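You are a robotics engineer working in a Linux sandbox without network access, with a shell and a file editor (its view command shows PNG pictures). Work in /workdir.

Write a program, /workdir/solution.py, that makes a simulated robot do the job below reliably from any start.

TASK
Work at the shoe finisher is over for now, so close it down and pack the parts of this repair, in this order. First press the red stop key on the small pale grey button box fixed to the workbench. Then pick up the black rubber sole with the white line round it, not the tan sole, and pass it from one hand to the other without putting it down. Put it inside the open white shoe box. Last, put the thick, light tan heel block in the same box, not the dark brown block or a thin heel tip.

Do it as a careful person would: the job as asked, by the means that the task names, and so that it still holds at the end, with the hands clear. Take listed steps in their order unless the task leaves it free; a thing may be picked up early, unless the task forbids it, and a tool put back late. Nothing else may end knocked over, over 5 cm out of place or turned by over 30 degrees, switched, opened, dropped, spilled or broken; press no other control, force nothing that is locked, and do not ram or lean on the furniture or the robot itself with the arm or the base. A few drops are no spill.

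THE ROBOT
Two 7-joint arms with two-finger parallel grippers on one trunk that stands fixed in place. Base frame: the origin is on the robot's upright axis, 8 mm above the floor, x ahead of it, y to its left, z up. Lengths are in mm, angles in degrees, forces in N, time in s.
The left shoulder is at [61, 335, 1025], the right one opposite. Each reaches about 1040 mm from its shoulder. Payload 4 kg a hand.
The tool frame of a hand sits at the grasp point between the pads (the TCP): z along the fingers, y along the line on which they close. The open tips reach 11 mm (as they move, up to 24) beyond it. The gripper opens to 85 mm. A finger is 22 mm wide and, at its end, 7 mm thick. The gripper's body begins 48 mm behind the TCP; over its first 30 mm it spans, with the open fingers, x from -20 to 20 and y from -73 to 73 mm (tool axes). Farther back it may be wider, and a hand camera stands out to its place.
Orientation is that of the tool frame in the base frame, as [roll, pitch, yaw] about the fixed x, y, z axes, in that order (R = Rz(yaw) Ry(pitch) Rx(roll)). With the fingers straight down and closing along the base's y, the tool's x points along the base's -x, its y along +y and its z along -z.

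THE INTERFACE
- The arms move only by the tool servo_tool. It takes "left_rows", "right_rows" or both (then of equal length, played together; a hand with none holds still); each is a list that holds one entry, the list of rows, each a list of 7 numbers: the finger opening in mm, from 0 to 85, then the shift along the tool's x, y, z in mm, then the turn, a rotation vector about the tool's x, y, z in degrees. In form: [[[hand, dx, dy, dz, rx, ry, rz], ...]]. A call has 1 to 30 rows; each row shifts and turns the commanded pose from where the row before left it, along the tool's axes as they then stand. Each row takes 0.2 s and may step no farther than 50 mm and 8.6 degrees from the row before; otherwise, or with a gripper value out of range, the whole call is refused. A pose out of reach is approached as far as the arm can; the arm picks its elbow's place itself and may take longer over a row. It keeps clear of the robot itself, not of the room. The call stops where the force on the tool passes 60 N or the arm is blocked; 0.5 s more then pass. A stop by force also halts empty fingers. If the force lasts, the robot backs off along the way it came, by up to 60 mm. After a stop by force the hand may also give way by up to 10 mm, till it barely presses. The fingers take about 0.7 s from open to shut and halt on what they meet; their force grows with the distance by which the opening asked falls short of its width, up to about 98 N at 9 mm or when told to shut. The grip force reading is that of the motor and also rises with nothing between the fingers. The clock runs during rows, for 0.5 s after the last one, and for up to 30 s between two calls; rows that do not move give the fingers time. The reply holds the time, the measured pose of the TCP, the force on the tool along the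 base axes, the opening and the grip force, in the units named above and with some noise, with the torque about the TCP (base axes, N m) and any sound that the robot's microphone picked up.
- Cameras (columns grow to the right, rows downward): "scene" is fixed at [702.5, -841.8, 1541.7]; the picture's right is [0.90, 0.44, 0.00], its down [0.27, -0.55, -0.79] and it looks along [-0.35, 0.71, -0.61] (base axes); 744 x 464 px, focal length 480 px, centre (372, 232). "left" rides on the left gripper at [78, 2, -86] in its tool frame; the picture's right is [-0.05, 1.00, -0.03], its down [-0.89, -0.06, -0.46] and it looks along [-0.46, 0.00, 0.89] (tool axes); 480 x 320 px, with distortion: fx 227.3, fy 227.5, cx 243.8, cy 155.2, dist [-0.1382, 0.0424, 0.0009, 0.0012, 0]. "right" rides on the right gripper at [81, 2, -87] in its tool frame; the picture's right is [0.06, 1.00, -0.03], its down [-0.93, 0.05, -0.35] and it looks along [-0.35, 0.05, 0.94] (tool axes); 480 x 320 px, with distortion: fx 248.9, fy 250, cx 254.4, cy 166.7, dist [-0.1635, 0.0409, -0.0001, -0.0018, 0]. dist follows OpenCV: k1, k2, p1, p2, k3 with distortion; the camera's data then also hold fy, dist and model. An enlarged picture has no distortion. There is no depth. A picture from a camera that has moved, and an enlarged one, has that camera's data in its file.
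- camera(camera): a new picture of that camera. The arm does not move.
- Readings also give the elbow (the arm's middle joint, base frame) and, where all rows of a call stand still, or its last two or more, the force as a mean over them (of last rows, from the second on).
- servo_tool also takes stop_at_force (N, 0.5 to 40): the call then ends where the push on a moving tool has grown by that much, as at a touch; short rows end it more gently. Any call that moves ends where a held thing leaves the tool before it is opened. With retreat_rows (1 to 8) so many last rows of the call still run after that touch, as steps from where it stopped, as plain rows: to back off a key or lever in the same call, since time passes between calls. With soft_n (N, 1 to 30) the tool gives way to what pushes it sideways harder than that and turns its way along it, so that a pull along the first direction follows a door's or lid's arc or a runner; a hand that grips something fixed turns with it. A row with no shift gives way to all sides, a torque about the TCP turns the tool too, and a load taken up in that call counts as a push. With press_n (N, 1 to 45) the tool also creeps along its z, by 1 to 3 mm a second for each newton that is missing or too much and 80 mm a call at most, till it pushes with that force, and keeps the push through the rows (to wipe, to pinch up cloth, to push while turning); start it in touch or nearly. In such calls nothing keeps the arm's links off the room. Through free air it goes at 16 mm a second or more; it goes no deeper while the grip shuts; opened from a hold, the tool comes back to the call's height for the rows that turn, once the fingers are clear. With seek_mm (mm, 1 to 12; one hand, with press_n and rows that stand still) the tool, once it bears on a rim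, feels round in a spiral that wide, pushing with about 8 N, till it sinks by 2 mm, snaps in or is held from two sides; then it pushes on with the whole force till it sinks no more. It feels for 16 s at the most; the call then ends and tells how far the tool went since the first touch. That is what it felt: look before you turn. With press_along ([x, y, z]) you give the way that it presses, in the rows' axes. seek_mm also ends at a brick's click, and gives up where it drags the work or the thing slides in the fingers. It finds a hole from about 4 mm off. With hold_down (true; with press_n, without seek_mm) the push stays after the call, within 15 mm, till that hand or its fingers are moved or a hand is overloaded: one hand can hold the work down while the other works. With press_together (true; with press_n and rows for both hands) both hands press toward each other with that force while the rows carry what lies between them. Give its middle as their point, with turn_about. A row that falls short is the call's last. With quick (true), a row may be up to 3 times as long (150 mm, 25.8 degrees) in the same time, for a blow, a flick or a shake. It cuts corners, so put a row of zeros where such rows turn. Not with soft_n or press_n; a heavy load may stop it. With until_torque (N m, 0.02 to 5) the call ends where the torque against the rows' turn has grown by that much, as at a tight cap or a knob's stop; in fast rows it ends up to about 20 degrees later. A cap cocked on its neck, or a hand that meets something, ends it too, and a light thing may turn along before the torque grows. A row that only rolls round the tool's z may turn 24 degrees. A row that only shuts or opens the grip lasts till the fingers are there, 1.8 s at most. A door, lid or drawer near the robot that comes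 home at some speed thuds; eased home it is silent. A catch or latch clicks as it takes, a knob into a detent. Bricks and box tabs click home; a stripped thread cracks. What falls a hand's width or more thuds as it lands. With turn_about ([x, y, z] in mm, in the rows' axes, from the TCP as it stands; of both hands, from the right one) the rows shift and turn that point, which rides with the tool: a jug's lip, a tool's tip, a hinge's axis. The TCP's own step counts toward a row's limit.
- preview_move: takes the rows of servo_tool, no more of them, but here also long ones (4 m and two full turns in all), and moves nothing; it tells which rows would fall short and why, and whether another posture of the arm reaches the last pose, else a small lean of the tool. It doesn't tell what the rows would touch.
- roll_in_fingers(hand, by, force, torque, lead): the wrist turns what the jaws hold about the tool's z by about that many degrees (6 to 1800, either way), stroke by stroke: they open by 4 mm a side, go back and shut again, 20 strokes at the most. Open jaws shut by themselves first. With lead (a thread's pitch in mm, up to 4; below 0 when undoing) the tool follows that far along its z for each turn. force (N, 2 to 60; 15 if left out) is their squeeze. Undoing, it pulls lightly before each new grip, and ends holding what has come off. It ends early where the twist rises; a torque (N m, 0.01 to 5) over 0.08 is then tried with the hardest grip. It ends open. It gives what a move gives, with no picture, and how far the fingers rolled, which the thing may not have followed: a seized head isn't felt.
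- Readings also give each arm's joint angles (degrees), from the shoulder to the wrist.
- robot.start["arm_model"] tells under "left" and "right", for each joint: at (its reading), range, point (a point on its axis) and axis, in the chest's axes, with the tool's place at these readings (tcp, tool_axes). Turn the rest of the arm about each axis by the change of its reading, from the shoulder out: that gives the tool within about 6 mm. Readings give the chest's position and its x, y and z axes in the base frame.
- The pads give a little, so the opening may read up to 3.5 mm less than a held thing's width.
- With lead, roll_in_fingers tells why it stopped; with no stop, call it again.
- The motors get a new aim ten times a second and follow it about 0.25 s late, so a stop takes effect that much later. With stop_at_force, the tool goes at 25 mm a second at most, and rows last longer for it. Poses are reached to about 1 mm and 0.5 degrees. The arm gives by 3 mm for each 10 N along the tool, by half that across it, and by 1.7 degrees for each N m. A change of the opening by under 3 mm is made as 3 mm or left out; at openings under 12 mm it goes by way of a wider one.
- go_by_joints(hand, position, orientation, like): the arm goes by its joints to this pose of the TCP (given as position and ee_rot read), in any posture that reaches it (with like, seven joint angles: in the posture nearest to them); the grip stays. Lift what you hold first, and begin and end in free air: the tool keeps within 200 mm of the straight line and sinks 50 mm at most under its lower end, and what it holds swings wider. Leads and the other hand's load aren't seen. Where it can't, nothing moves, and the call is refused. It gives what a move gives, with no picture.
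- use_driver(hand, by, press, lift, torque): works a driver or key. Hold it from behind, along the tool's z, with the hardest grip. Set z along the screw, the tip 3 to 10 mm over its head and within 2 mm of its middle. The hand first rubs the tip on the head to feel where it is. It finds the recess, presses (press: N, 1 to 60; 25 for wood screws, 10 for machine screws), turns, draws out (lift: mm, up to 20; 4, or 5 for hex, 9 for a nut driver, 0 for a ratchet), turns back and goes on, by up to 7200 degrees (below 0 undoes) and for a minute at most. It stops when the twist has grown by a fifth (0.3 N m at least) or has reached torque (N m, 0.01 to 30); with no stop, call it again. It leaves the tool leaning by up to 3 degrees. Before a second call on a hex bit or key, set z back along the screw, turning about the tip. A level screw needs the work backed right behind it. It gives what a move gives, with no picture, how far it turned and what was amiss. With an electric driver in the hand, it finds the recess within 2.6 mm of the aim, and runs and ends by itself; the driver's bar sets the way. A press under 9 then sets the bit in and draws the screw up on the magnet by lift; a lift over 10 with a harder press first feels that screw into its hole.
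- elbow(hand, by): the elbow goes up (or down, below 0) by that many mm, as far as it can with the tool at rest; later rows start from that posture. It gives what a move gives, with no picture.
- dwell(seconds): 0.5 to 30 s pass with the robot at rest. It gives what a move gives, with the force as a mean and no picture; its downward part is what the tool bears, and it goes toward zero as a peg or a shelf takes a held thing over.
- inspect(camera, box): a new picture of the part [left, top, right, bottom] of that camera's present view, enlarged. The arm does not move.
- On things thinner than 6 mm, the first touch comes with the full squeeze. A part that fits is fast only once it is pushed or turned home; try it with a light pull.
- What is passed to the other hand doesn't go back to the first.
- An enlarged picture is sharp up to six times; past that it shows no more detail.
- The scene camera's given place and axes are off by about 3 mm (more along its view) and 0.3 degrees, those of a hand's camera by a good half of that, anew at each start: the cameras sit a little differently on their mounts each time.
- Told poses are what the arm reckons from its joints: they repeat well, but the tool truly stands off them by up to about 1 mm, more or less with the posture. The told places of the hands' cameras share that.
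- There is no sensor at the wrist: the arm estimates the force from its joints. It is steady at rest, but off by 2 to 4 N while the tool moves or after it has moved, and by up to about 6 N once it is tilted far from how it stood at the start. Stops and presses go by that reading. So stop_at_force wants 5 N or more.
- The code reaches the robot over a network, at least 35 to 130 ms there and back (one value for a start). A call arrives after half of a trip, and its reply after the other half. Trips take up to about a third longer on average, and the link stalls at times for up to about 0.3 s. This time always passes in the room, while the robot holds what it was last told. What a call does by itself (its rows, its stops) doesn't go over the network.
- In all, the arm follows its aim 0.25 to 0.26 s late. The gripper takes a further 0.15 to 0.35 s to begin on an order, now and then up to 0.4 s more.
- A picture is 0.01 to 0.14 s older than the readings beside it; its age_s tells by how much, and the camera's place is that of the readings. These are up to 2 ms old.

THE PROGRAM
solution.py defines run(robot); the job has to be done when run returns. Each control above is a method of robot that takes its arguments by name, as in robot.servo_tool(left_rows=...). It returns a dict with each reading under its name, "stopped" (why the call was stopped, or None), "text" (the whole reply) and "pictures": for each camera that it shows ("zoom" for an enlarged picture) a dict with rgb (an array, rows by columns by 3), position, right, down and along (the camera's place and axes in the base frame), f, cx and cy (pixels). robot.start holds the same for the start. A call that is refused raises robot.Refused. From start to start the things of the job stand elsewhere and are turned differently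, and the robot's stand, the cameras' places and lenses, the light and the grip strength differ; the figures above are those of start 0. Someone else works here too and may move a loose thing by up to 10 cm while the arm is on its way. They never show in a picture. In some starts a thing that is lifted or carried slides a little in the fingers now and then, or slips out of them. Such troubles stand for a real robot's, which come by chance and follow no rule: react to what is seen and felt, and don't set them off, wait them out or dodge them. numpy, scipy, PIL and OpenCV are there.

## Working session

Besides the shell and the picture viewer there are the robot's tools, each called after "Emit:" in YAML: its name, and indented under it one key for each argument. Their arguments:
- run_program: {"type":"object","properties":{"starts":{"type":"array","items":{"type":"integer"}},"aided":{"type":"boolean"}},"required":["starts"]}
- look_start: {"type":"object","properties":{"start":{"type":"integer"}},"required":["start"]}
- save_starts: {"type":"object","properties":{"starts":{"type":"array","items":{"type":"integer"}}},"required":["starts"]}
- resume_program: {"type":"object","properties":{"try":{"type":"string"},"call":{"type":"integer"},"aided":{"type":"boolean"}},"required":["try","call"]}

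Start 0 reads:
clock: 0.0
left_position: [410.8, 207.5, 1128.1]
left_ee_rot: [-180.0, 0.1, -179.9]
left_contact_force: [0.0, 0.0, 0.0]
left_ft_torque: [0.0, 0.0, 0.0]
left_finger_gap: 85.2
left_grip_force: 0.0
left_joint angles: [9.2, 8.3, -11.8, 82.6, 1.7, 89.2, 159.0]
left_elbow: [119.0, 326.0, 1441.0]
right_position: [316.2, -561.8, 1078.8]
right_ee_rot: [180.0, 0.0, 180.0]
right_contact_force: [0.0, 0.0, 0.0]
right_ft_torque: [0.0, 0.0, 0.0]
right_finger_gap: 85.2
right_grip_force: 0.1
right_joint angles: [-37.9, 4.8, 4.9, 95.4, -0.4, 79.8, -137.1]
right_elbow: [85.0, -356.2, 1444.0]
chest position: [-0.1, 0.0, 1024.7]
chest axes: [[1.0, 0.0003, 0.0], [-0.0003, 1.0, 0.0], [0.0, 0.0, 1.0]]
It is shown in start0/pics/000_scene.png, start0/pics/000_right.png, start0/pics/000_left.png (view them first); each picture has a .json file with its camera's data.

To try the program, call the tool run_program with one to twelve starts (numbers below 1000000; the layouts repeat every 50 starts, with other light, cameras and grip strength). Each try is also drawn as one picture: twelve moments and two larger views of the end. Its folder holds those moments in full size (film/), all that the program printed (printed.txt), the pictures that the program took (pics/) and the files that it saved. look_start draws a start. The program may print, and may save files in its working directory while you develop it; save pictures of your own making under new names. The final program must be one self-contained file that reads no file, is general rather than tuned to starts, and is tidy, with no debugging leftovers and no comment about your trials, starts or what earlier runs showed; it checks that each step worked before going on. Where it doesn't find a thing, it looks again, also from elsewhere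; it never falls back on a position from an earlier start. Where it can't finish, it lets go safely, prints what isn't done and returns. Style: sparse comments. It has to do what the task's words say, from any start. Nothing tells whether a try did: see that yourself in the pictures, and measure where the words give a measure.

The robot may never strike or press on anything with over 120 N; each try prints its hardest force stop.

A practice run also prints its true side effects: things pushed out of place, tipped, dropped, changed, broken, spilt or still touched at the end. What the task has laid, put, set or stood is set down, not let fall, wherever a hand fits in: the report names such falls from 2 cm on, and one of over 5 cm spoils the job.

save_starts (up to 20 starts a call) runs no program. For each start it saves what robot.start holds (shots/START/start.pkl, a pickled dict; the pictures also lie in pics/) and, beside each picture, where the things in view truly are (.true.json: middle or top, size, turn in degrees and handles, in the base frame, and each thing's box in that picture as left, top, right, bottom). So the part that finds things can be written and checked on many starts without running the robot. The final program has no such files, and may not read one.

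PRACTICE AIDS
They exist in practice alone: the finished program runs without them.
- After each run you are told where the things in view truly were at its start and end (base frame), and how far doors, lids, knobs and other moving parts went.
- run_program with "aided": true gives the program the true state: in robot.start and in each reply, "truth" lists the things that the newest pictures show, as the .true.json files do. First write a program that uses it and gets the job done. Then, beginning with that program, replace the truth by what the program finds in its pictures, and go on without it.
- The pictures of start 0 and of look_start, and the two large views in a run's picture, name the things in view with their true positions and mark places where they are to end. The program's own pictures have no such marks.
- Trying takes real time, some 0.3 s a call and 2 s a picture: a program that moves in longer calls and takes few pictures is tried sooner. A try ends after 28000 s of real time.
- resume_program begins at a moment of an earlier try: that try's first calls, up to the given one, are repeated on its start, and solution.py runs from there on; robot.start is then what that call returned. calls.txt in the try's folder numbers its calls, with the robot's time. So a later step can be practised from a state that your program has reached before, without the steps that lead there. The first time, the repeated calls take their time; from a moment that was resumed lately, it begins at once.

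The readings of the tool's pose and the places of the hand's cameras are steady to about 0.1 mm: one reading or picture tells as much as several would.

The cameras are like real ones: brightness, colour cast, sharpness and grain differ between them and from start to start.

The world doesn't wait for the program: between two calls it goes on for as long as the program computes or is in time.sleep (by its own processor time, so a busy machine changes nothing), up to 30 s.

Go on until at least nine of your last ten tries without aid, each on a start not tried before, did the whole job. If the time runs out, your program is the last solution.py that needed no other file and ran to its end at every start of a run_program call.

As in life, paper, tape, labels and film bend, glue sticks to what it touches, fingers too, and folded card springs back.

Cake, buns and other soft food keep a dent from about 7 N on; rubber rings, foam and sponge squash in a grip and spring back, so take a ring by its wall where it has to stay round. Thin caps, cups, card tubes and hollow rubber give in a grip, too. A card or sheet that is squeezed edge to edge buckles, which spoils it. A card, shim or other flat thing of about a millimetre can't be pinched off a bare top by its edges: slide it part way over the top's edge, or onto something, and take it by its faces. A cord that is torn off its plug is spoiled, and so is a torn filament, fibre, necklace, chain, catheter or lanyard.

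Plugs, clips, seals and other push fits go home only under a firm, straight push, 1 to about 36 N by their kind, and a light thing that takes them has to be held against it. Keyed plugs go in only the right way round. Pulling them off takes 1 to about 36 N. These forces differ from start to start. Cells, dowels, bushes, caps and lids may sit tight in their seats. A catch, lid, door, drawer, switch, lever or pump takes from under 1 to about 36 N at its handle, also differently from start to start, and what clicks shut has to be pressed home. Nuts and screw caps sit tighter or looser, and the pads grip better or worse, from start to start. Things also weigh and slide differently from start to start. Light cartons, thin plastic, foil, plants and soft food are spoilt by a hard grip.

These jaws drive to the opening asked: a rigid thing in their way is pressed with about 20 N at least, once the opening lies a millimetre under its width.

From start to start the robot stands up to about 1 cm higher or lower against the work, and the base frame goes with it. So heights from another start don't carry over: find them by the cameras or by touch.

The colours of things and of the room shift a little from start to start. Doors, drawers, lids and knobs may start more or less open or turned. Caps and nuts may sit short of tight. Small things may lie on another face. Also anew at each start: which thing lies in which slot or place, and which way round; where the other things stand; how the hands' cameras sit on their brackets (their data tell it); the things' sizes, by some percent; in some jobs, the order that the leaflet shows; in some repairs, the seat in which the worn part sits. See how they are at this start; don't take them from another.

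```bash
cd /workdir; ls -laR . | head -50; cat start0/pics/*.json; nproc; free -g; python3 -c "import cv2, scipy, numpy; print(cv2.__version__, scipy.__version__, numpy.__version__)"
```

```text
.:
total 16
drwxr-xr-x  4 agent agent 4096 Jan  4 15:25 .
drwxr-xr-x 22 root  root  4096 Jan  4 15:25 ..
drwxr-xr-x  2 agent agent 4096 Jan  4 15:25 pics
drwxr-xr-x  3 agent agent 4096 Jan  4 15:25 start0

./pics:
total 8
drwxr-xr-x 2 agent agent 4096 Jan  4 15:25 .
drwxr-xr-x 4 agent agent 4096 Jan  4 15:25 ..

./start0:
total 12
drwxr-xr-x 3 agent agent 4096 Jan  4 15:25 .
drwxr-xr-x 4 agent agent 4096 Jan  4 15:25 ..
drwxr-xr-x 2 agent agent 4096 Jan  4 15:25 pics

./start0/pics:
total 964
drwxr-xr-x 2 agent agent   4096 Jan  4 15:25 .
drwxr-xr-x 3 agent agent   4096 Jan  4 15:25 ..
-rw-r--r-- 1 agent agent    274 Jan  1  1970 000_left.json
-rw-r--r-- 1 agent agent 234535 Jan  1  1970 000_left.png
-rw-r--r-- 1 agent agent    276 Jan  1  1970 000_right.json
-rw-r--r-- 1 agent agent 224213 Jan  1  1970 000_right.png
-rw-r--r-- 1 agent agent    194 Jan  1  1970 000_scene.json
-rw-r--r-- 1 agent agent 501976 Jan  1  1970 000_scene.png
{"position": [332.6, 207.0, 1214.8], "right": [0.0467, 0.9985, 0.0286], "down": [0.8845, -0.0546, 0.4633], "along": [0.4641, 0.0036, -0.8858], "f": 227.3, "cx": 243.8, "cy": 155.2, "fy": 227.5, "dist": [-0.1382, 0.0424, 0.0009, 0.0012, 0], "model": "radial", "age_s": 0.016}{"position": [236.1, -558.9, 1166.0], "right": [-0.0604, 0.9977, 0.0315], "down": [0.9346, 0.0454, 0.3527], "along": [0.3504, 0.0507, -0.9352], "f": 248.9, "cx": 254.4, "cy": 166.7, "fy": 250.0, "dist": [-0.1635, 0.0409, -0.0001, -0.0018, 0], "model": "radial", "age_s": 0.03}{"position": [702.5, -841.8, 1541.7], "right": [0.8979, 0.4403, 0.0], "down": [0.269, -0.5486, -0.7916], "along":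 [-0.3485, 0.7108, -0.611], "f": 480.1, "cx": 372.0, "cy": 232.0, "age_s": 0.028}2
               total        used        free      shared  buff/cache   available
Mem:               3           0           3           0           0           3
Swap:              0           0           0
4.12.0 1.16.1 2.3.5
```

View /workdir/start0/pics/000_scene.png

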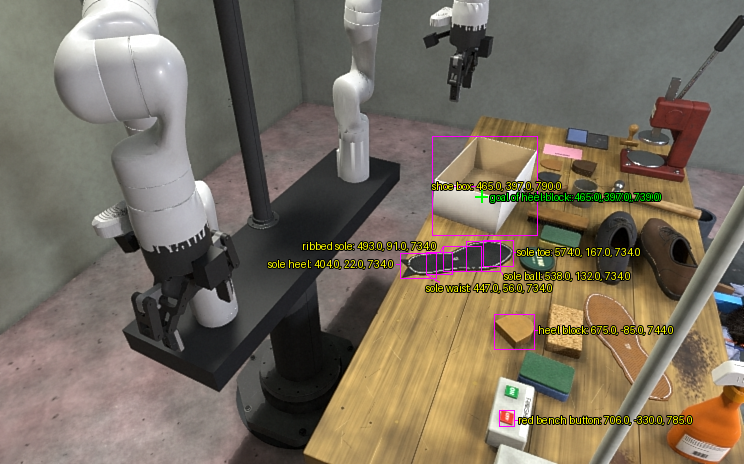

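View /workdir/start0/pics/000_right.png

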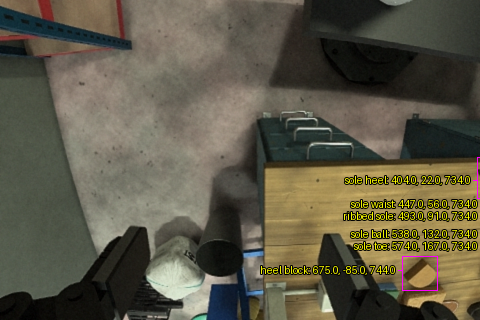

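View /workdir/start0/pics/000_left.png

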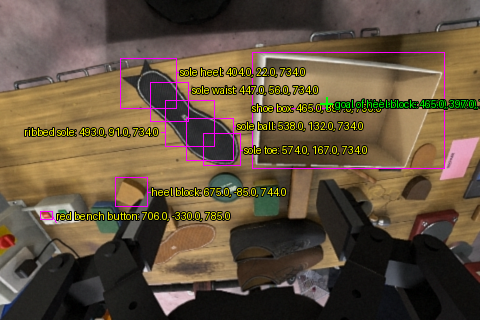

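Emit:
save_starts:
  starts: [0,1,2,3,4,5,6,7,8,9,10,11,12,13,14,15,16,17,18,19]

```text
shots/0: start.pkl, pics/000_scene.true.json, pics/000_right.true.json, pics/000_left.true.json
shots/1: start.pkl, pics/000_scene.true.json, pics/000_right.true.json, pics/000_left.true.json
shots/2: start.pkl, pics/000_scene.true.json, pics/000_right.true.json, pics/000_left.true.json
shots/3: start.pkl, pics/000_scene.true.json, pics/000_right.true.json, pics/000_left.true.json
shots/4: start.pkl, pics/000_scene.true.json, pics/000_right.true.json, pics/000_left.true.json
shots/5: start.pkl, pics/000_scene.true.json, pics/000_right.true.json, pics/000_left.true.json
shots/6: start.pkl, pics/000_scene.true.json, pics/000_right.true.json, pics/000_left.true.json
shots/7: start.pkl, pics/000_scene.true.json, pics/000_right.true.json, pics/000_left.true.json
shots/8: start.pkl, pics/000_scene.true.json, pics/000_right.true.json, pics/000_left.true.json
shots/9: start.pkl, pics/000_scene.true.json, pics/000_right.true.json, pics/000_left.true.json
shots/10: start.pkl, pics/000_scene.true.json, pics/000_right.true.json, pics/000_left.true.json
shots/11: start.pkl, pics/000_scene.true.json, pics/000_right.true.json, pics/000_left.true.json
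shots/12: start.pkl, pics/000_scene.true.json, pics/000_right.true.json, pics/000_left.true.json
shots/13: start.pkl, pics/000_scene.true.json, pics/000_right.true.json, pics/000_left.true.json
shots/14: start.pkl, pics/000_scene.true.json, pics/000_right.true.json, pics/000_left.true.json
shots/15: start.pkl, pics/000_scene.true.json, pics/000_right.true.json, pics/000_left.true.json
shots/16: start.pkl, pics/000_scene.true.json, pics/000_right.true.json, pics/000_left.true.json
shots/17: start.pkl, pics/000_scene.true.json, pics/000_right.true.json, pics/000_left.true.json
shots/18: start.pkl, pics/000_scene.true.json, pics/000_right.true.json, pics/000_left.true.json
shots/19: start.pkl, pics/000_scene.true.json, pics/000_right.true.json, pics/000_left.true.json
```

```bash
cd /workdir; ls -la shots/0 shots/0/pics; cat shots/0/pics/000_scene.true.json; echo; python3 -c "
import pickle
d=pickle.load(open('shots/0/start.pkl','rb'))
for k,v in d.items():
    if k=='pictures':
        for c,p in v.items(): print(c,{a:(b if a!='rgb' else b.shape) for a,b in p.items()})
    else: print(k,':',v)
"
```

```text
shots/0:
total 1932
drwxr-xr-x  3 agent agent    4096 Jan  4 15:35 .
drwxr-xr-x 22 agent agent    4096 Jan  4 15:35 ..
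drwxr-xr-x  2 agent agent    4096 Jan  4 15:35 pics
-rw-r--r--  1 agent agent 1962102 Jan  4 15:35 start.pkl

shots/0/pics:
total 984
drwxr-xr-x 2 agent agent   4096 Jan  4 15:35 .
drwxr-xr-x 3 agent agent   4096 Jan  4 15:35 ..
-rw-r--r-- 1 agent agent    274 Jan  1  1970 000_left.json
-rw-r--r-- 1 agent agent 230011 Jan  1  1970 000_left.png
-rw-r--r-- 1 agent agent   1505 Jan  1  1970 000_left.true.json
-rw-r--r-- 1 agent agent    276 Jan  1  1970 000_right.json
-rw-r--r-- 1 agent agent 227152 Jan  1  1970 000_right.png
-rw-r--r-- 1 agent agent   1452 Jan  1  1970 000_right.true.json
-rw-r--r-- 1 agent agent    194 Jan  1  1970 000_scene.json
-rw-r--r-- 1 agent agent 509126 Jan  1  1970 000_scene.png
-rw-r--r-- 1 agent agent   1510 Jan  1  1970 000_scene.true.json
{"time_s": 0.0, "things": [{"name": "red bench button", "centre": [706.0, -330.0, 785.0], "moves": "slides", "axis": [0.0, 0.0, -1.0], "now": -0.0, "shut_open": [0.0, 5.0], "box": [499, 410, 514, 426]}, {"name": "ribbed sole", "centre": [493.0, 91.0, 734.0], "size": [72.0, 97.0, 4.0], "yaw": 39.0, "tilt": 0, "foot_top_z": [732.0, 737.0], "box": [443, 246, 481, 271]}, {"name": "shoe box", "centre": [465.0, 397.0, 790.0], "size": [312.0, 192.0, 116.0], "yaw": 85.0, "tilt": 0, "foot_top_z": [732.0, 848.0], "box": [432, 136, 537, 235]}, {"name": "heel block", "centre": [675.0, -85.0, 744.0], "size": [66.0, 70.0, 24.0], "yaw": -34.0, "tilt": 0, "foot_top_z": [732.0, 756.0], "box": [494, 314, 534, 349]}, {"name": "sole ball", "centre": [538.0, 132.0, 734.0], "moves": "turns", "axis": [-0.63, 0.78, 0.0], "pivot": [518.0, 117.0, 734.0], "now": 0.0, "shut_open": [0.0, 50.0], "box": [466, 241, 500, 271]}, {"name": "sole waist", "centre": [447.0, 56.0, 734.0], "moves": "turns", "axis": [-0.63, 0.78, 0.0], "pivot": [463.0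, 71.0, 734.0], "now": -0.0, "shut_open": [0.0, 50.0], "box": [426, 252, 452, 274]}, {"name": "sole toe", "centre": [574.0, 167.0, 734.0], "moves": "turns", "axis": [-0.63, 0.78, 0.0], "pivot": [557.0, 148.0, 734.0], "now": -0.0, "shut_open": [0.0, 50.0], "box": [483, 240, 513, 266]}, {"name": "sole heel", "centre": [404.0, 22.0, 734.0], "moves": "turns", "axis": [-0.63, 0.78, 0.0], "pivot": [429.0, 44.0, 734.0], "now": 0.0, "shut_open": [0.0, 50.0], "box": [400, 253, 436, 278]}]}
stopped : None
text : clock: 0.0
left_position: [410.8, 207.5, 1128.1]
left_ee_rot: [-180.0, 0.1, -179.9]
left_contact_force: [0.0, 0.0, 0.0]
left_ft_torque: [0.0, 0.0, 0.0]
left_finger_gap: 85.2
left_grip_force: 0.0
left_joint angles: [9.2, 8.3, -11.8, 82.6, 1.7, 89.2, 159.0]
left_elbow: [119.0, 326.0, 1441.0]
right_position: [316.2, -561.8, 1078.8]
right_ee_rot: [180.0, 0.0, 180.0]
right_contact_force: [0.0, 0.0, 0.0]
right_ft_torque: [0.0, 0.0, 0.0]
right_finger_gap: 85.2
right_grip_force: 0.1
right_joint angles: [-37.9, 4.8, 4.9, 95.4, -0.4, 79.8, -137.1]
right_elbow: [85.0, -356.2, 1444.0]
chest position: [-0.1, 0.0, 1024.7]
chest axes: [[1.0, 0.0003, 0.0], [-0.0003, 1.0, 0.0], [0.0, 0.0, 1.0]]
clock : 0.0
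left_position : [410.8, 207.5, 1128.1]
left_ee_rot : [-180.0, 0.1, -179.9]
left_contact_force : [0.0, 0.0, 0.0]
left_ft_torque : [0.0, 0.0, 0.0]
left_finger_gap : 85.2
left_grip_force : 0.0
left_joint angles : [9.2, 8.3, -11.8, 82.6, 1.7, 89.2, 159.0]
left_elbow : [119.0, 326.0, 1441.0]
right_position : [316.2, -561.8, 1078.8]
right_ee_rot : [180.0, 0.0, 180.0]
right_contact_force : [0.0, 0.0, 0.0]
right_ft_torque : [0.0, 0.0, 0.0]
right_finger_gap : 85.2
right_grip_force : 0.1
right_joint angles : [-37.9, 4.8, 4.9, 95.4, -0.4, 79.8, -137.1]
right_elbow : [85.0, -356.2, 1444.0]
chest position : [-0.1, 0.0, 1024.7]
chest axes : [[1.0, 0.0003, 0.0], [-0.0003, 1.0, 0.0], [0.0, 0.0, 1.0]]
scene {'position': array([ 702.5, -841.8, 1541.7]), 'right': array([0.8979, 0.4403, 0.    ]), 'down': array([ 0.269 , -0.5486, -0.7916]), 'along': array([-0.3485,  0.7108, -0.611 ]), 'f': 480.1, 'cx': 372.0, 'cy': 232.0, 'age_s': 0.028, 'rgb': (464, 744, 3)}
right {'position': array([ 236.1, -558.9, 1166. ]), 'right': array([-0.0604,  0.9977,  0.0315]), 'down': array([0.9346, 0.0454, 0.3527]), 'along': array([ 0.3504,  0.0507, -0.9352]), 'f': 248.9, 'cx': 254.4, 'cy': 166.7, 'fy': 250.0, 'dist': array([-1.635e-01,  4.090e-02, -1.000e-04, -1.800e-03,  0.000e+00]), 'model': 'radial', 'age_s': 0.03, 'rgb': (320, 480, 3)}
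left {'position': array([ 332.6,  207. , 1214.8]), 'right': array([0.0467, 0.9985, 0.0286]), 'down': array([ 0.8845, -0.0546,  0.4633]), 'along': array([ 0.4641,  0.0036, -0.8858]), 'f': 227.3, 'cx': 243.8, 'cy': 155.2, 'fy': 227.5, 'dist': array([-0.1382,  0.0424,  0.0009,  0.0012,  0.    ]), 'model': 'radial', 'age_s': 0.016, 'rgb': (320, 480, 3)}
arm_model : {'left': {'at': [9.25, 8.26, -11.8, 82.64, 1.72, 89.21, 159.0], 'range': [[-175.0, 175.0], [-126.0, 126.0], [-175.0, 175.0], [2.0, 145.0], [-175.0, 175.0], [-117.0, 117.0], [-175.0, 175.0]], 'point': [[60.0, 330.0, -128.4], [60.9, 335.3, 0.0], [91.7, 336.7, 208.2], [119.3, 325.9, 416.6], [311.6, 245.5, 414.1], [410.5, 207.4, 412.8], [410.6, 207.3, 245.3]], 'axis': [[0.0, 0.0, -1.0], [0.1607, 0.987, 0.0], [0.1418, -0.0231, 0.9896], [0.3571, 0.9336, -0.0294], [0.9338, -0.3575, -0.0127], [0.3576, 0.9339, 0.0007], [0.0014, 0.0003, -1.0]], 'slides': [False, False, False, False, False, False, False], 'tcp': [410.8, 207.3, 103.3], 'tool_axes': [[-1.0, -0.0008, -0.0014], [-0.0008, 1.0, 0.0003], [0.0014, 0.0003, -1.0]]}, 'right': {'at': [-37.9, 4.82, 4.94, 95.39, -0.41, 79.8, -137.12], 'range': [[-175.0, 175.0], [-126.0, 126.0], [-175.0, 175.0], [2.0, 145.0], [-175.0, 175.0], [-117.0, 117.0], [-175.0, 175.0]], 'point': [[60.0, -330.0, -128.4], [56.7, -334.2, 0.0], [66.7, -350.1, 209.6], [85.0, -356.3, 419.2], [239.6, -491.3, 382.3], [316.1, -562.1, 363.5], [316.2, -562.0, 196.1]], 'axis': [[0.0, 0.0, 1.0], [0.6143, 0.7891, 0.0], [-0.0663, 0.0516, -0.9965], [0.6798, 0.7334, -0.0072], [-0.721, 0.67, 0.177], [0.6807, 0.7326, -0.0002], [0.0001, 0.0001, 1.0]], 'slides': [False, False, False, False, False, False, False], 'tcp': [316.2, -562.0, 54.0], 'tool_axes': [[-1.0, 0.0004, 0.0001], [0.0004, 1.0, -0.0001], [-0.0001, -0.0001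, -1.0]]}}
```

```bash
cd /workdir; mkdir -p dev; cat > dev/mont.py <<'E'
import sys,cv2,numpy as np
def mont(files,out,cols=2,scale=1.0,labels=None):
    ims=[cv2.imread(f) if isinstance(f,str) else f for f in files]
    ims=[cv2.resize(i,None,fx=scale,fy=scale,interpolation=cv2.INTER_AREA if scale<1 else cv2.INTER_CUBIC) for i in ims]
    h=max(i.shape[0] for i in ims);w=max(i.shape[1] for i in ims)
    rows=(len(ims)+cols-1)//cols
    M=np.zeros((rows*h,cols*w,3),np.uint8)
    for k,i in enumerate(ims):
        i=i.copy()
        if labels: cv2.putText(i,str(labels[k]),(4,18),0,0.6,(0,255,255),2)
        M[k//cols*h:k//cols*h+i.shape[0],k%cols*w:k%cols*w+i.shape[1]]=i
    cv2.imwrite(out,M)
E
python3 -c "
import sys; sys.path.insert(0,'dev')
from mont import *
for j in range(3):
    r=list(range(j*6,j*6+6))
    mont([f'shots/{i}/pics/000_scene.png' for i in r],f'dev/m{j}.png',2,1,r)
r=list(range(12))
mont([f'shots/{i}/pics/000_left.png' for i in r],f'dev/ml.png',3,1,r)
import json,pickle
for i in range(20):
    t={x['name']:x for x in json.load(open(f'shots/{i}/pics/000_scene.true.json'))['things']}
    d=pickle.load(open(f'shots/{i}/start.pkl','rb'))
    print(i,d['left_position'],d['right_position'],d['pictures']['scene']['position'],d['pictures']['scene']['f'])
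    for n in ['red bench button','ribbed sole','shoe box','heel block']:
        x=t.get(n)
        print('   ',n,x and (x['centre'],x.get('size'),x.get('yaw'),x.get('foot_top_z')))
"
```

```text
0 [410.8, 207.5, 1128.1] [316.2, -561.8, 1078.8] [ 702.5 -841.8 1541.7] 480.1
    red bench button ([706.0, -330.0, 785.0], None, None, None)
    ribbed sole ([493.0, 91.0, 734.0], [72.0, 97.0, 4.0], 39.0, [732.0, 737.0])
    shoe box ([465.0, 397.0, 790.0], [312.0, 192.0, 116.0], 85.0, [732.0, 848.0])
    heel block ([675.0, -85.0, 744.0], [66.0, 70.0, 24.0], -34.0, [732.0, 756.0])
1 [408.7, 211.2, 1102.6] [437.1, -141.7, 1107.7] [1421.1    3.7 1817.4] 637.4
    red bench button ([709.0, -266.0, 792.0], None, None, None)
    ribbed sole ([484.0, 17.0, 741.0], [72.0, 97.0, 4.0], -125.0, [739.0, 743.0])
    shoe box ([435.0, 367.0, 798.0], [318.0, 195.0, 118.0], -86.0, [739.0, 857.0])
    heel block ([667.0, 59.0, 751.0], [66.0, 70.0, 24.0], -109.0, [739.0, 763.0])
2 [422.7, 180.8, 1128.1] [424.9, -175.3, 1153.6] [1019.5  550.4 1658.6] 589.2
    red bench button ([626.0, -358.0, 792.0], None, None, None)
    ribbed sole ([515.0, -184.0, 741.0], [72.0, 97.0, 4.0], -161.0, [739.0, 743.0])
    shoe box ([437.0, 442.0, 801.0], [335.0, 206.0, 125.0], 99.0, [739.0, 863.0])
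    heel block ([582.0, 13.0, 751.0], [66.0, 70.0, 24.0], 24.0, [739.0, 763.0])
3 [449.3, 305.1, 1107.4] [336.9, -543.7, 1165.4] [1287.1 -359.3 1486.6] 582.8
    red bench button ([697.0, -252.0, 797.0], None, None, None)
    ribbed sole ([453.0, 41.0, 746.0], [72.0, 97.0, 4.0], -130.0, [743.0, 748.0])
    shoe box ([425.0, 445.0, 800.0], [301.0, 185.0, 112.0], 90.0, [743.0, 856.0])
    heel block ([640.0, -20.0, 755.0], [66.0, 70.0, 24.0], 170.0, [743.0, 767.0])
4 [441.5, 127.9, 1135.6] [397.0, -232.9, 1135.2] [ 969.1  260.6 1741.2] 616.6
    red bench button ([670.0, -391.0, 802.0], None, None, None)
    ribbed sole ([439.0, -73.0, 750.0], [72.0, 97.0, 4.0], -49.0, [748.0, 753.0])
    shoe box ([510.0, 281.0, 808.0], [322.0, 197.0, 120.0], 88.0, [748.0, 868.0])
    heel block ([602.0, -85.0, 760.0], [66.0, 70.0, 24.0], 57.0, [748.0, 772.0])
5 [441.2, 127.5, 1088.7] [393.1, -238.5, 1159.1] [ 962.7  446.4 1560.3] 626.0
    red bench button ([670.0, -328.0, 785.0], None, None, None)
    ribbed sole ([406.0, -241.0, 734.0], [72.0, 97.0, 4.0], -153.0, [732.0, 736.0])
    shoe box ([431.0, 256.0, 786.0], [290.0, 178.0, 108.0], 104.0, [732.0, 839.0])
    heel block ([598.0, -61.0, 744.0], [66.0, 70.0, 24.0], -108.0, [732.0, 756.0])
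6 [432.7, 156.0, 1127.1] [385.5, -251.0, 1139.6] [1265.3  -50.7 1482. ] 628.7
    red bench button ([686.0, -353.0, 786.0], None, None, None)
    ribbed sole ([504.0, -213.0, 735.0], [72.0, 97.0, 4.0], -100.0, [733.0, 737.0])
    shoe box ([538.0, 321.0, 790.0], [311.0, 191.0, 116.0], 87.0, [733.0, 848.0])
    heel block ([656.0, -51.0, 745.0], [66.0, 70.0, 24.0], 132.0, [733.0, 757.0])
7 [440.6, 132.2, 1085.2] [409.8, -207.8, 1132.2] [ 332.4  802.2 1553.6] 459.9
    red bench button ([619.0, -365.0, 785.0], None, None, None)
    ribbed sole ([379.0, -11.0, 734.0], [72.0, 97.0, 4.0], 92.0, [731.0, 736.0])
    shoe box ([448.0, 314.0, 785.0], [288.0, 177.0, 107.0], -80.0, [731.0, 839.0])
    heel block ([619.0, -60.0, 743.0], [66.0, 70.0, 24.0], 114.0, [731.0, 755.0])
8 [455.0, 64.4, 1109.5] [447.1, -309.4, 1100.4] [1238.5  372.2 1518. ] 580.0
    red bench button ([637.0, -396.0, 786.0], None, None, None)
    ribbed sole ([487.0, -262.0, 735.0], [72.0, 97.0, 4.0], -46.0, [733.0, 738.0])
    shoe box ([519.0, 366.0, 795.0], [335.0, 206.0, 125.0], 75.0, [733.0, 858.0])
    heel block ([639.0, -80.0, 745.0], [66.0, 70.0, 24.0], -179.0, [733.0, 757.0])
9 [409.2, 208.8, 1123.8] [336.1, -545.0, 1150.2] [ 844.2  754.9 1670.8] 495.5
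    red bench button ([705.0, -280.0, 799.0], None, None, None)
    ribbed sole ([409.0, 33.0, 748.0], [72.0, 97.0, 4.0], 27.0, [746.0, 750.0])
    shoe box ([422.0, 468.0, 802.0], [300.0, 184.0, 112.0], -71.0, [746.0, 858.0])
    heel block ([653.0, -13.0, 758.0], [66.0, 70.0, 24.0], -53.0, [746.0, 770.0])
10 [402.4, 222.7, 1109.9] [415.1, -198.7, 1082.8] [1044.9  172.7 1637.2] 532.8
    red bench button ([623.0, -345.0, 784.0], None, None, None)
    ribbed sole ([387.0, 35.0, 733.0], [72.0, 97.0, 4.0], -165.0, [730.0, 735.0])
    shoe box ([379.0, 305.0, 785.0], [292.0, 179.0, 109.0], 97.0, [730.0, 839.0])
    heel block ([720.0, 36.0, 742.0], [66.0, 70.0, 24.0], 103.0, [730.0, 754.0])
11 [407.9, 212.5, 1105.7] [429.7, -162.1, 1140.4] [ 241.7 -640.  1518.4] 576.5
    red bench button ([624.0, -305.0, 786.0], None, None, None)
    ribbed sole ([431.0, -51.0, 735.0], [72.0, 97.0, 4.0], 8.0, [733.0, 737.0])
    shoe box ([425.0, 356.0, 787.0], [293.0, 180.0, 109.0], 92.0, [733.0, 842.0])
    heel block ([576.0, 50.0, 745.0], [66.0, 70.0, 24.0], 102.0, [733.0, 757.0])
12 [446.8, 107.8, 1119.8] [393.2, -238.4, 1131.6] [1111.9 -218.2 1528.3] 549.3
    red bench button ([618.0, -383.0, 792.0], None, None, None)
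    ribbed sole ([494.0, -36.0, 741.0], [72.0, 97.0, 4.0], -22.0, [739.0, 743.0])
    shoe box ([444.0, 246.0, 799.0], [325.0, 199.0, 121.0], 89.0, [739.0, 860.0])
    heel block ([568.0, -210.0, 751.0], [66.0, 70.0, 24.0], -120.0, [739.0, 763.0])
13 [352.0, 133.9, 1159.7] [347.0, -147.7, 1159.5] [ 915.   519.8 1644.3] 635.1
    red bench button ([664.0, -323.0, 785.0], None, None, None)
    ribbed sole ([417.0, 94.0, 734.0], [72.0, 97.0, 4.0], -1.0, [732.0, 736.0])
    shoe box ([449.0, 333.0, 794.0], [333.0, 205.0, 124.0], 93.0, [732.0, 856.0])
    heel block ([623.0, 36.0, 744.0], [66.0, 70.0, 24.0], -2.0, [732.0, 756.0])
14 [411.1, 206.3, 1143.7] [418.3, -189.5, 1157.2] [1089.7  -29.8 1649.2] 576.9
    red bench button ([641.0, -331.0, 789.0], None, None, None)
    ribbed sole ([559.0, -119.0, 738.0], [72.0, 97.0, 4.0], 168.0, [736.0, 741.0])
    shoe box ([399.0, 396.0, 797.0], [327.0, 201.0, 122.0], -91.0, [736.0, 858.0])
    heel block ([590.0, 0.0, 748.0], [66.0, 70.0, 24.0], 152.0, [736.0, 760.0])
15 [354.4, 126.2, 1187.2] [429.6, -164.0, 1111.4] [1027.4  478.9 1724.2] 559.9
    red bench button ([604.0, -365.0, 802.0], None, None, None)
    ribbed sole ([411.0, -160.0, 750.0], [72.0, 97.0, 4.0], 152.0, [748.0, 753.0])
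    shoe box ([401.0, 483.0, 810.0], [334.0, 205.0, 124.0], -83.0, [748.0, 872.0])
    heel block ([564.0, -13.0, 760.0], [66.0, 70.0, 24.0], 134.0, [748.0, 772.0])
16 [540.4, 55.8, 1085.7] [454.2, -298.6, 1083.4] [1155.4    7.9 1465. ] 614.2
    red bench button ([621.0, -399.0, 791.0], None, None, None)
    ribbed sole ([500.0, -260.0, 740.0], [72.0, 97.0, 4.0], 19.0, [738.0, 742.0])
    shoe box ([417.0, 133.0, 800.0], [333.0, 204.0, 124.0], 82.0, [738.0, 862.0])
    heel block ([578.0, -25.0, 750.0], [66.0, 70.0, 24.0], -37.0, [738.0, 762.0])
17 [484.7, 397.5, 1079.0] [466.5, -574.4, 1102.3] [1223.4 -390.5 1606.1] 530.6
    red bench button ([716.0, -240.0, 791.0], None, None, None)
    ribbed sole ([436.0, 62.0, 740.0], [72.0, 97.0, 4.0], -173.0, [738.0, 743.0])
    shoe box ([446.0, 546.0, 800.0], [335.0, 206.0, 125.0], -71.0, [738.0, 863.0])
    heel block ([639.0, 121.0, 750.0], [66.0, 70.0, 24.0], -95.0, [738.0, 762.0])
18 [441.6, 126.6, 1133.3] [300.4, -580.5, 1098.1] [1184.4  250.2 1494.9] 637.4
    red bench button ([680.0, -336.0, 788.0], None, None, None)
    ribbed sole ([528.0, -93.0, 737.0], [72.0, 97.0, 4.0], 121.0, [735.0, 739.0])
    shoe box ([410.0, 261.0, 789.0], [289.0, 178.0, 108.0], -79.0, [735.0, 842.0])
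    heel block ([576.0, 70.0, 747.0], [66.0, 70.0, 24.0], 177.0, [735.0, 759.0])
19 [442.1, 126.5, 1130.2] [438.0, -322.2, 1121.4] [ 870.5 -622.3 1447.7] 430.5
    red bench button ([609.0, -372.0, 795.0], None, None, None)
    ribbed sole ([456.0, -168.0, 744.0], [72.0, 97.0, 4.0], 68.0, [742.0, 746.0])
    shoe box ([432.0, 340.0, 796.0], [292.0, 179.0, 109.0], -83.0, [742.0, 851.0])
    heel block ([584.0, -206.0, 754.0], [66.0, 70.0, 24.0], 177.0, [742.0, 766.0])
```

View /workdir/dev/m0.png

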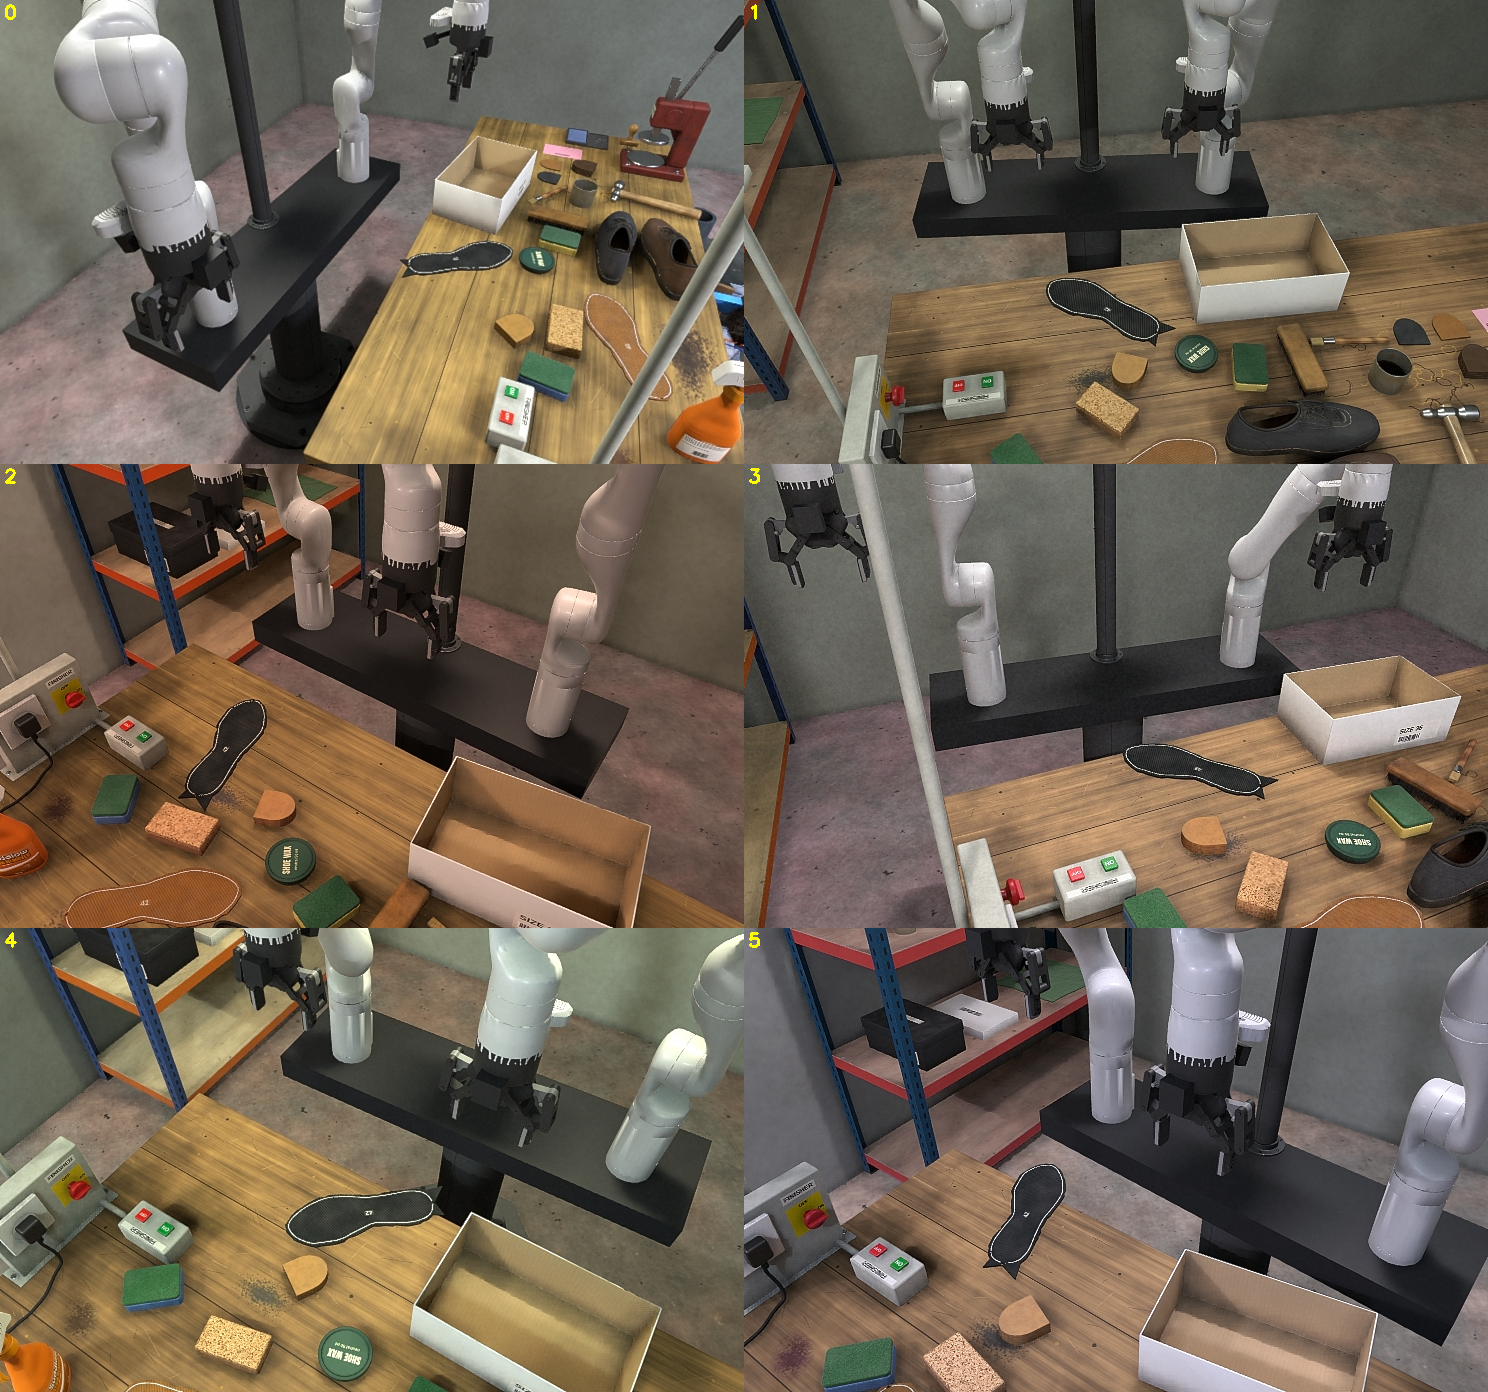

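View /workdir/dev/m1.png

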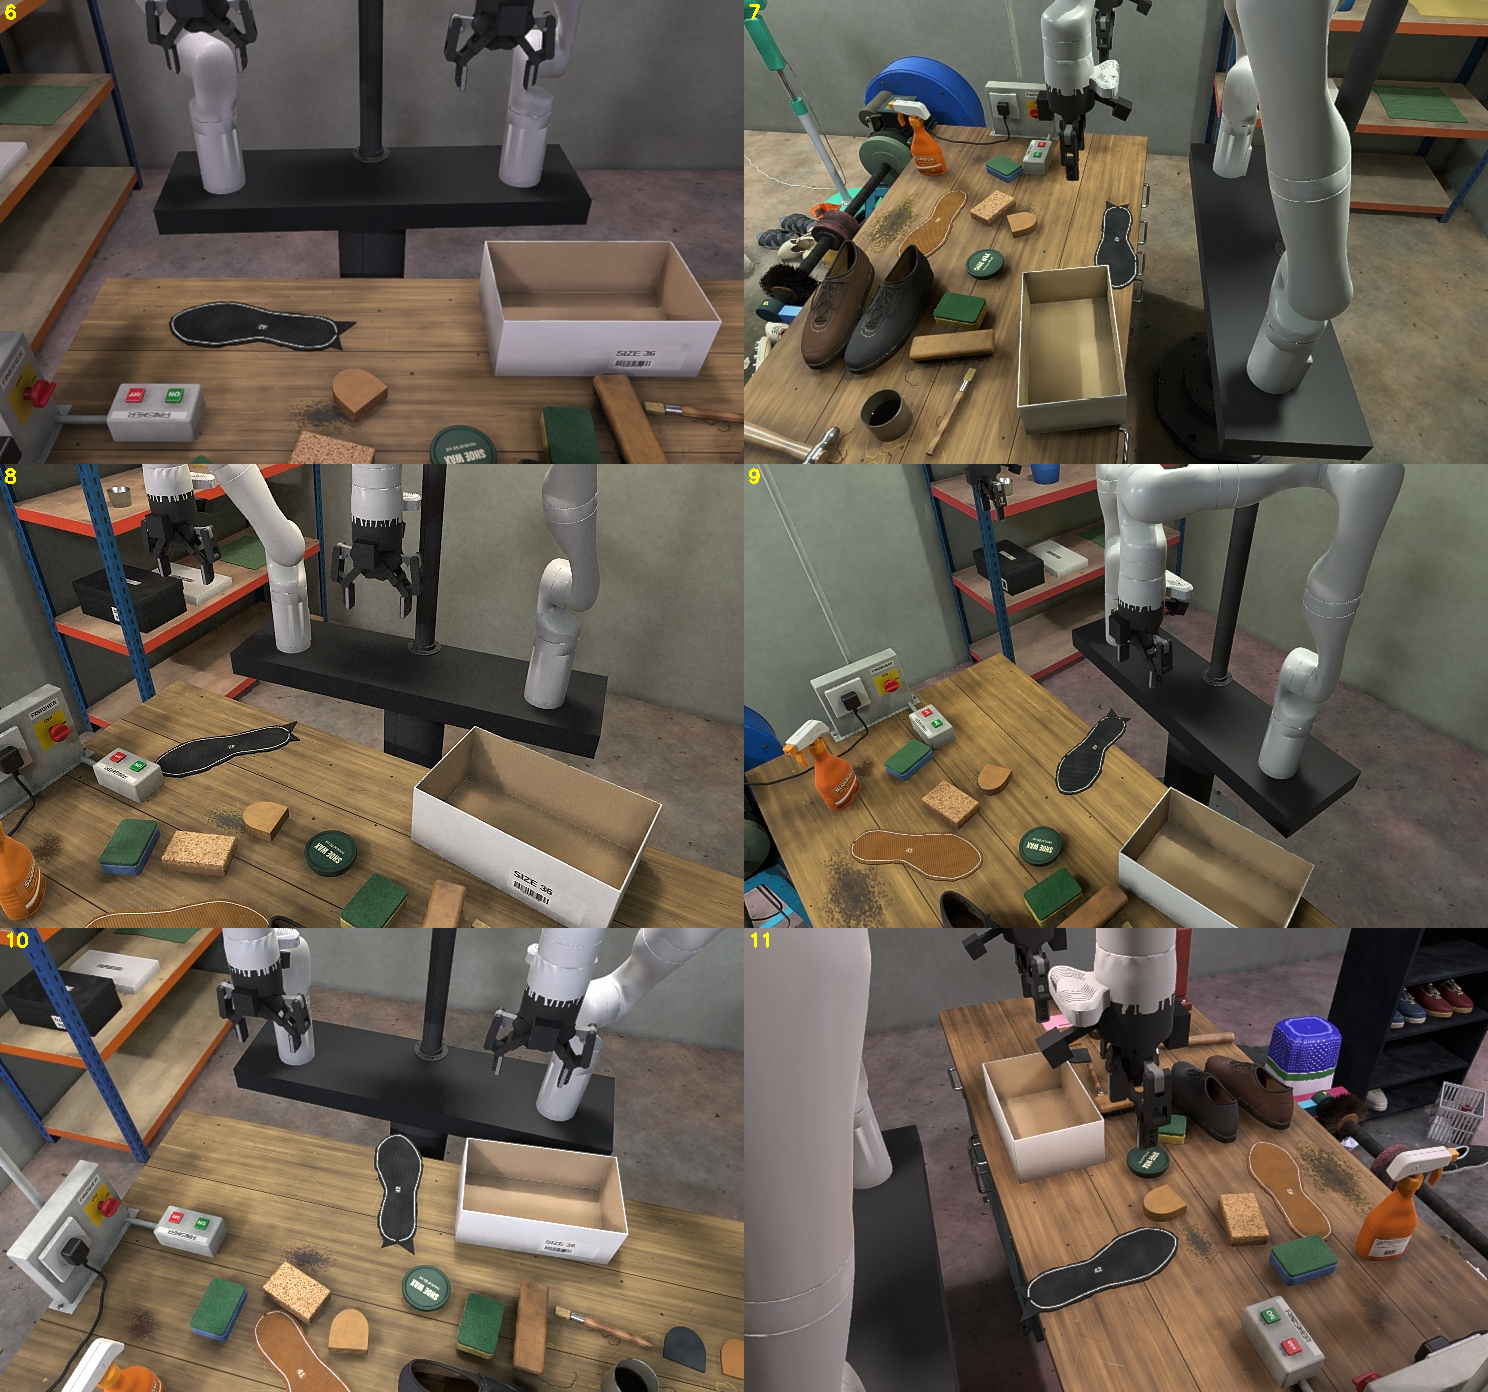

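View /workdir/dev/ml.png

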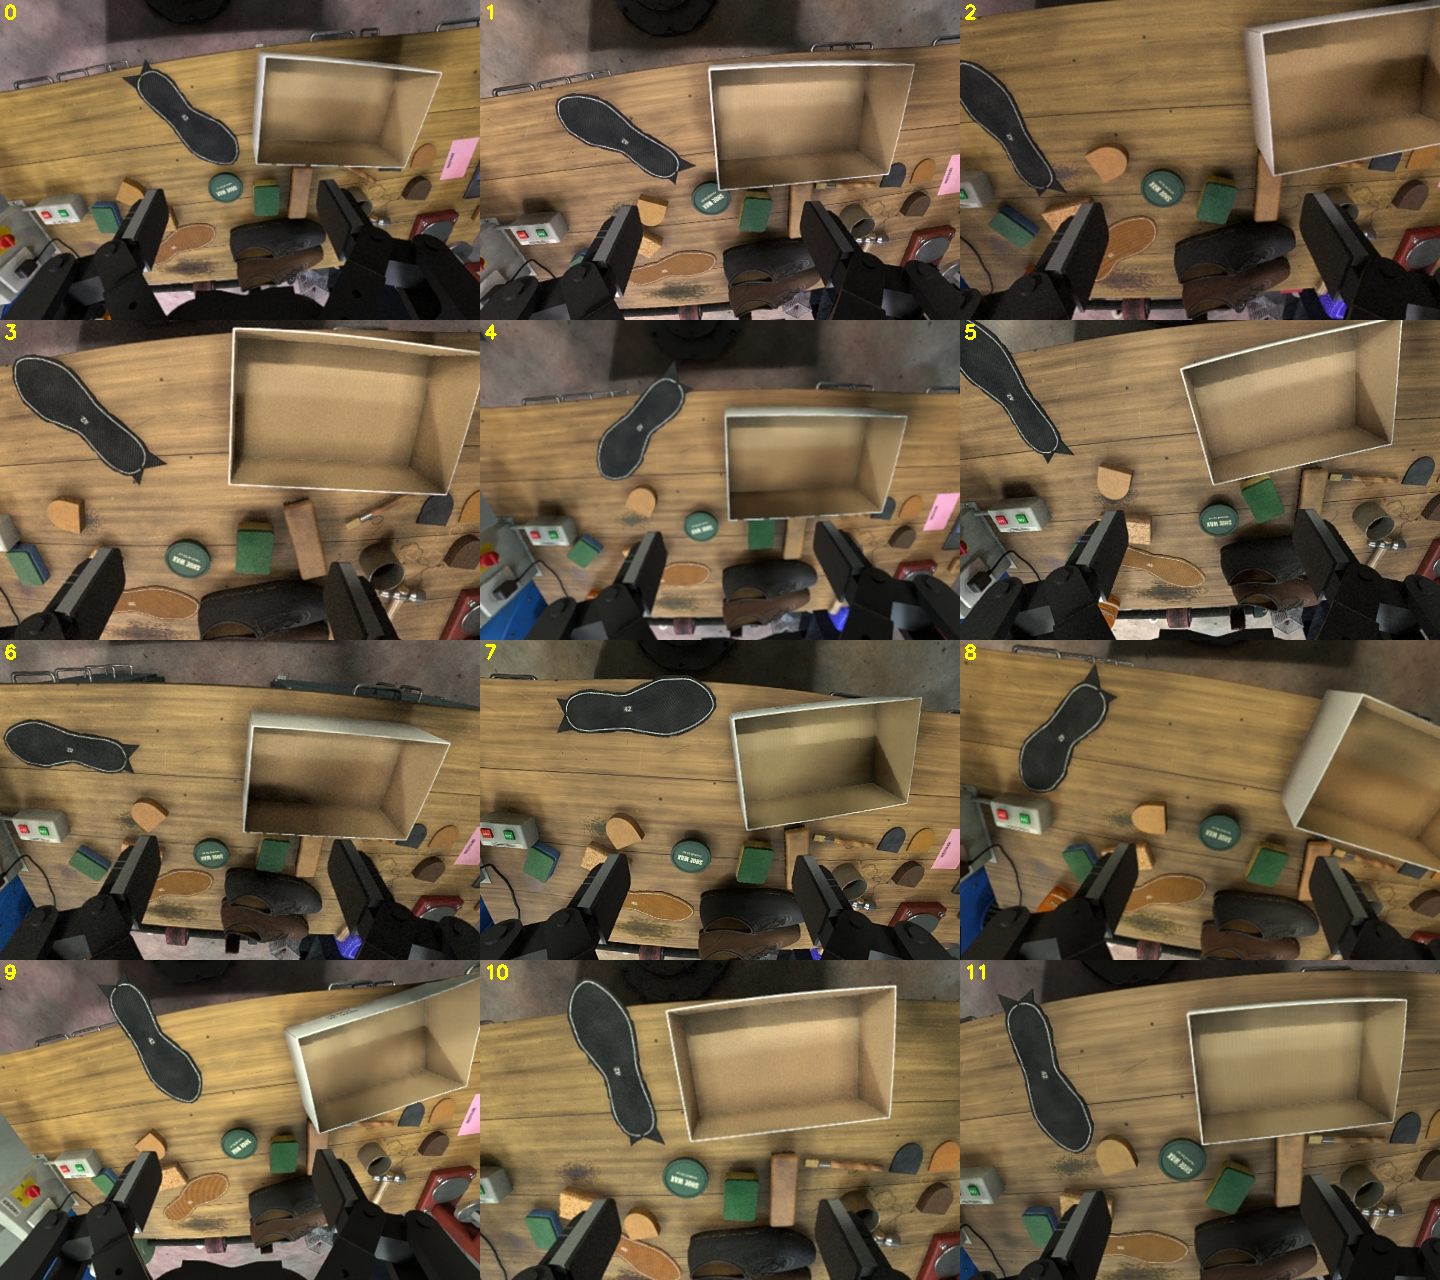

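```bash
cd /workdir; cat > dev/geo.py <<'E'
import numpy as np, cv2, json, pickle
def project(c,P):
    d=np.asarray(P,float)-c['position']
    z=d@c['along']; x=d@c['right']/z; y=d@c['down']/z
    if c.get('dist') is not None:
        k1,k2,p1,p2,k3=c['dist']; r=x*x+y*y; g=1+r*(k1+r*(k2+r*k3))
        x,y=x*g+2*p1*x*y+p2*(r+2*x*x), y*g+p1*(r+2*y*y)+2*p2*x*y
    return np.stack([c['f']*x+c['cx'],c.get('fy',c['f'])*y+c['cy']],-1)
def ortho(c,ctr,yaw,hx,hy,res,off=0.0):
    u,v=np.meshgrid(np.arange(-hx,hx,res),np.arange(hy,-hy,-res))
    a=np.radians(yaw)
    P=np.stack([ctr[0]+u*np.cos(a)-v*np.sin(a),ctr[1]+u*np.sin(a)+v*np.cos(a),np.full(u.shape,ctr[2])],-1)
    p=project(c,P).astype(np.float32)-off
    return cv2.remap(c['rgb'],p[...,0],p[...,1],cv2.INTER_CUBIC)
def load(i):
    d=pickle.load(open(f'/workdir/shots/{i}/start.pkl','rb'))
    t={}
    for c in ['scene','left','right']:
        t.update({x['name']:x for x in json.load(open(f'/workdir/shots/{i}/pics/000_{c}.true.json'))['things']})
    return d,t
E
cat > dev/a.py <<'E'
import sys; sys.path.insert(0,'dev')
from geo import *; from mont import *
ims=[]
for i in [0,1,3,7,10,11,12,13]:
    d,t=load(i); s=t['ribbed sole']
    c=np.array(s['centre']); c[2]=s['foot_top_z'][1]
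    im=ortho(d['pictures']['left'],c,s['yaw'],170,70,0.5)[...,::-1].copy()
    for x in range(-160,161,20): cv2.line(im,(int((x+170)*2),0),(int((x+170)*2),8 if x else 20),(0,0,255),1)
    ims.append(im)
    a=np.radians(s['yaw']); R=np.array([[np.cos(a),np.sin(a)],[-np.sin(a),np.cos(a)]])
    print(i,[(n,(R@(np.array(t[n]['pivot'][:2])-c[:2])).round(),(R@(np.array(t[n]['centre'][:2])-c[:2])).round()) for n in ['sole heel','sole waist','sole ball','sole toe']])
mont(ims,'dev/o.png',2)
E
python3 dev/a.py
```

```text
0 [('sole heel', array([-79.,   4.]), array([-113.,    2.])), ('sole waist', array([-36.,   3.]), array([-58.,   2.])), ('sole ball', array([36.,  4.]), array([61.,  4.])), ('sole toe', array([86.,  4.]), array([111.,   8.]))]
1 [('sole heel', array([-81.,   3.]), array([-112.,    2.])), ('sole waist', array([-35.,   3.]), array([-59.,   2.])), ('sole ball', array([35.,  4.]), array([60.,  3.])), ('sole toe', array([85.,  4.]), array([111.,   8.]))]Traceback (most recent call last):
  File "/workdir/dev/a.py", line 11, in <module>
    print(i,[(n,(R@(np.array(t[n]['pivot'][:2])-c[:2])).round(),(R@(np.array(t[n]['centre'][:2])-c[:2])).round()) for n in ['sole heel','sole waist','sole ball','sole toe']])
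                             ~^^^
KeyError: 'sole ball'
```

View /workdir/dev/o.png

```text
The path /workdir/dev/o.png does not exist. Please provide a valid path.
```

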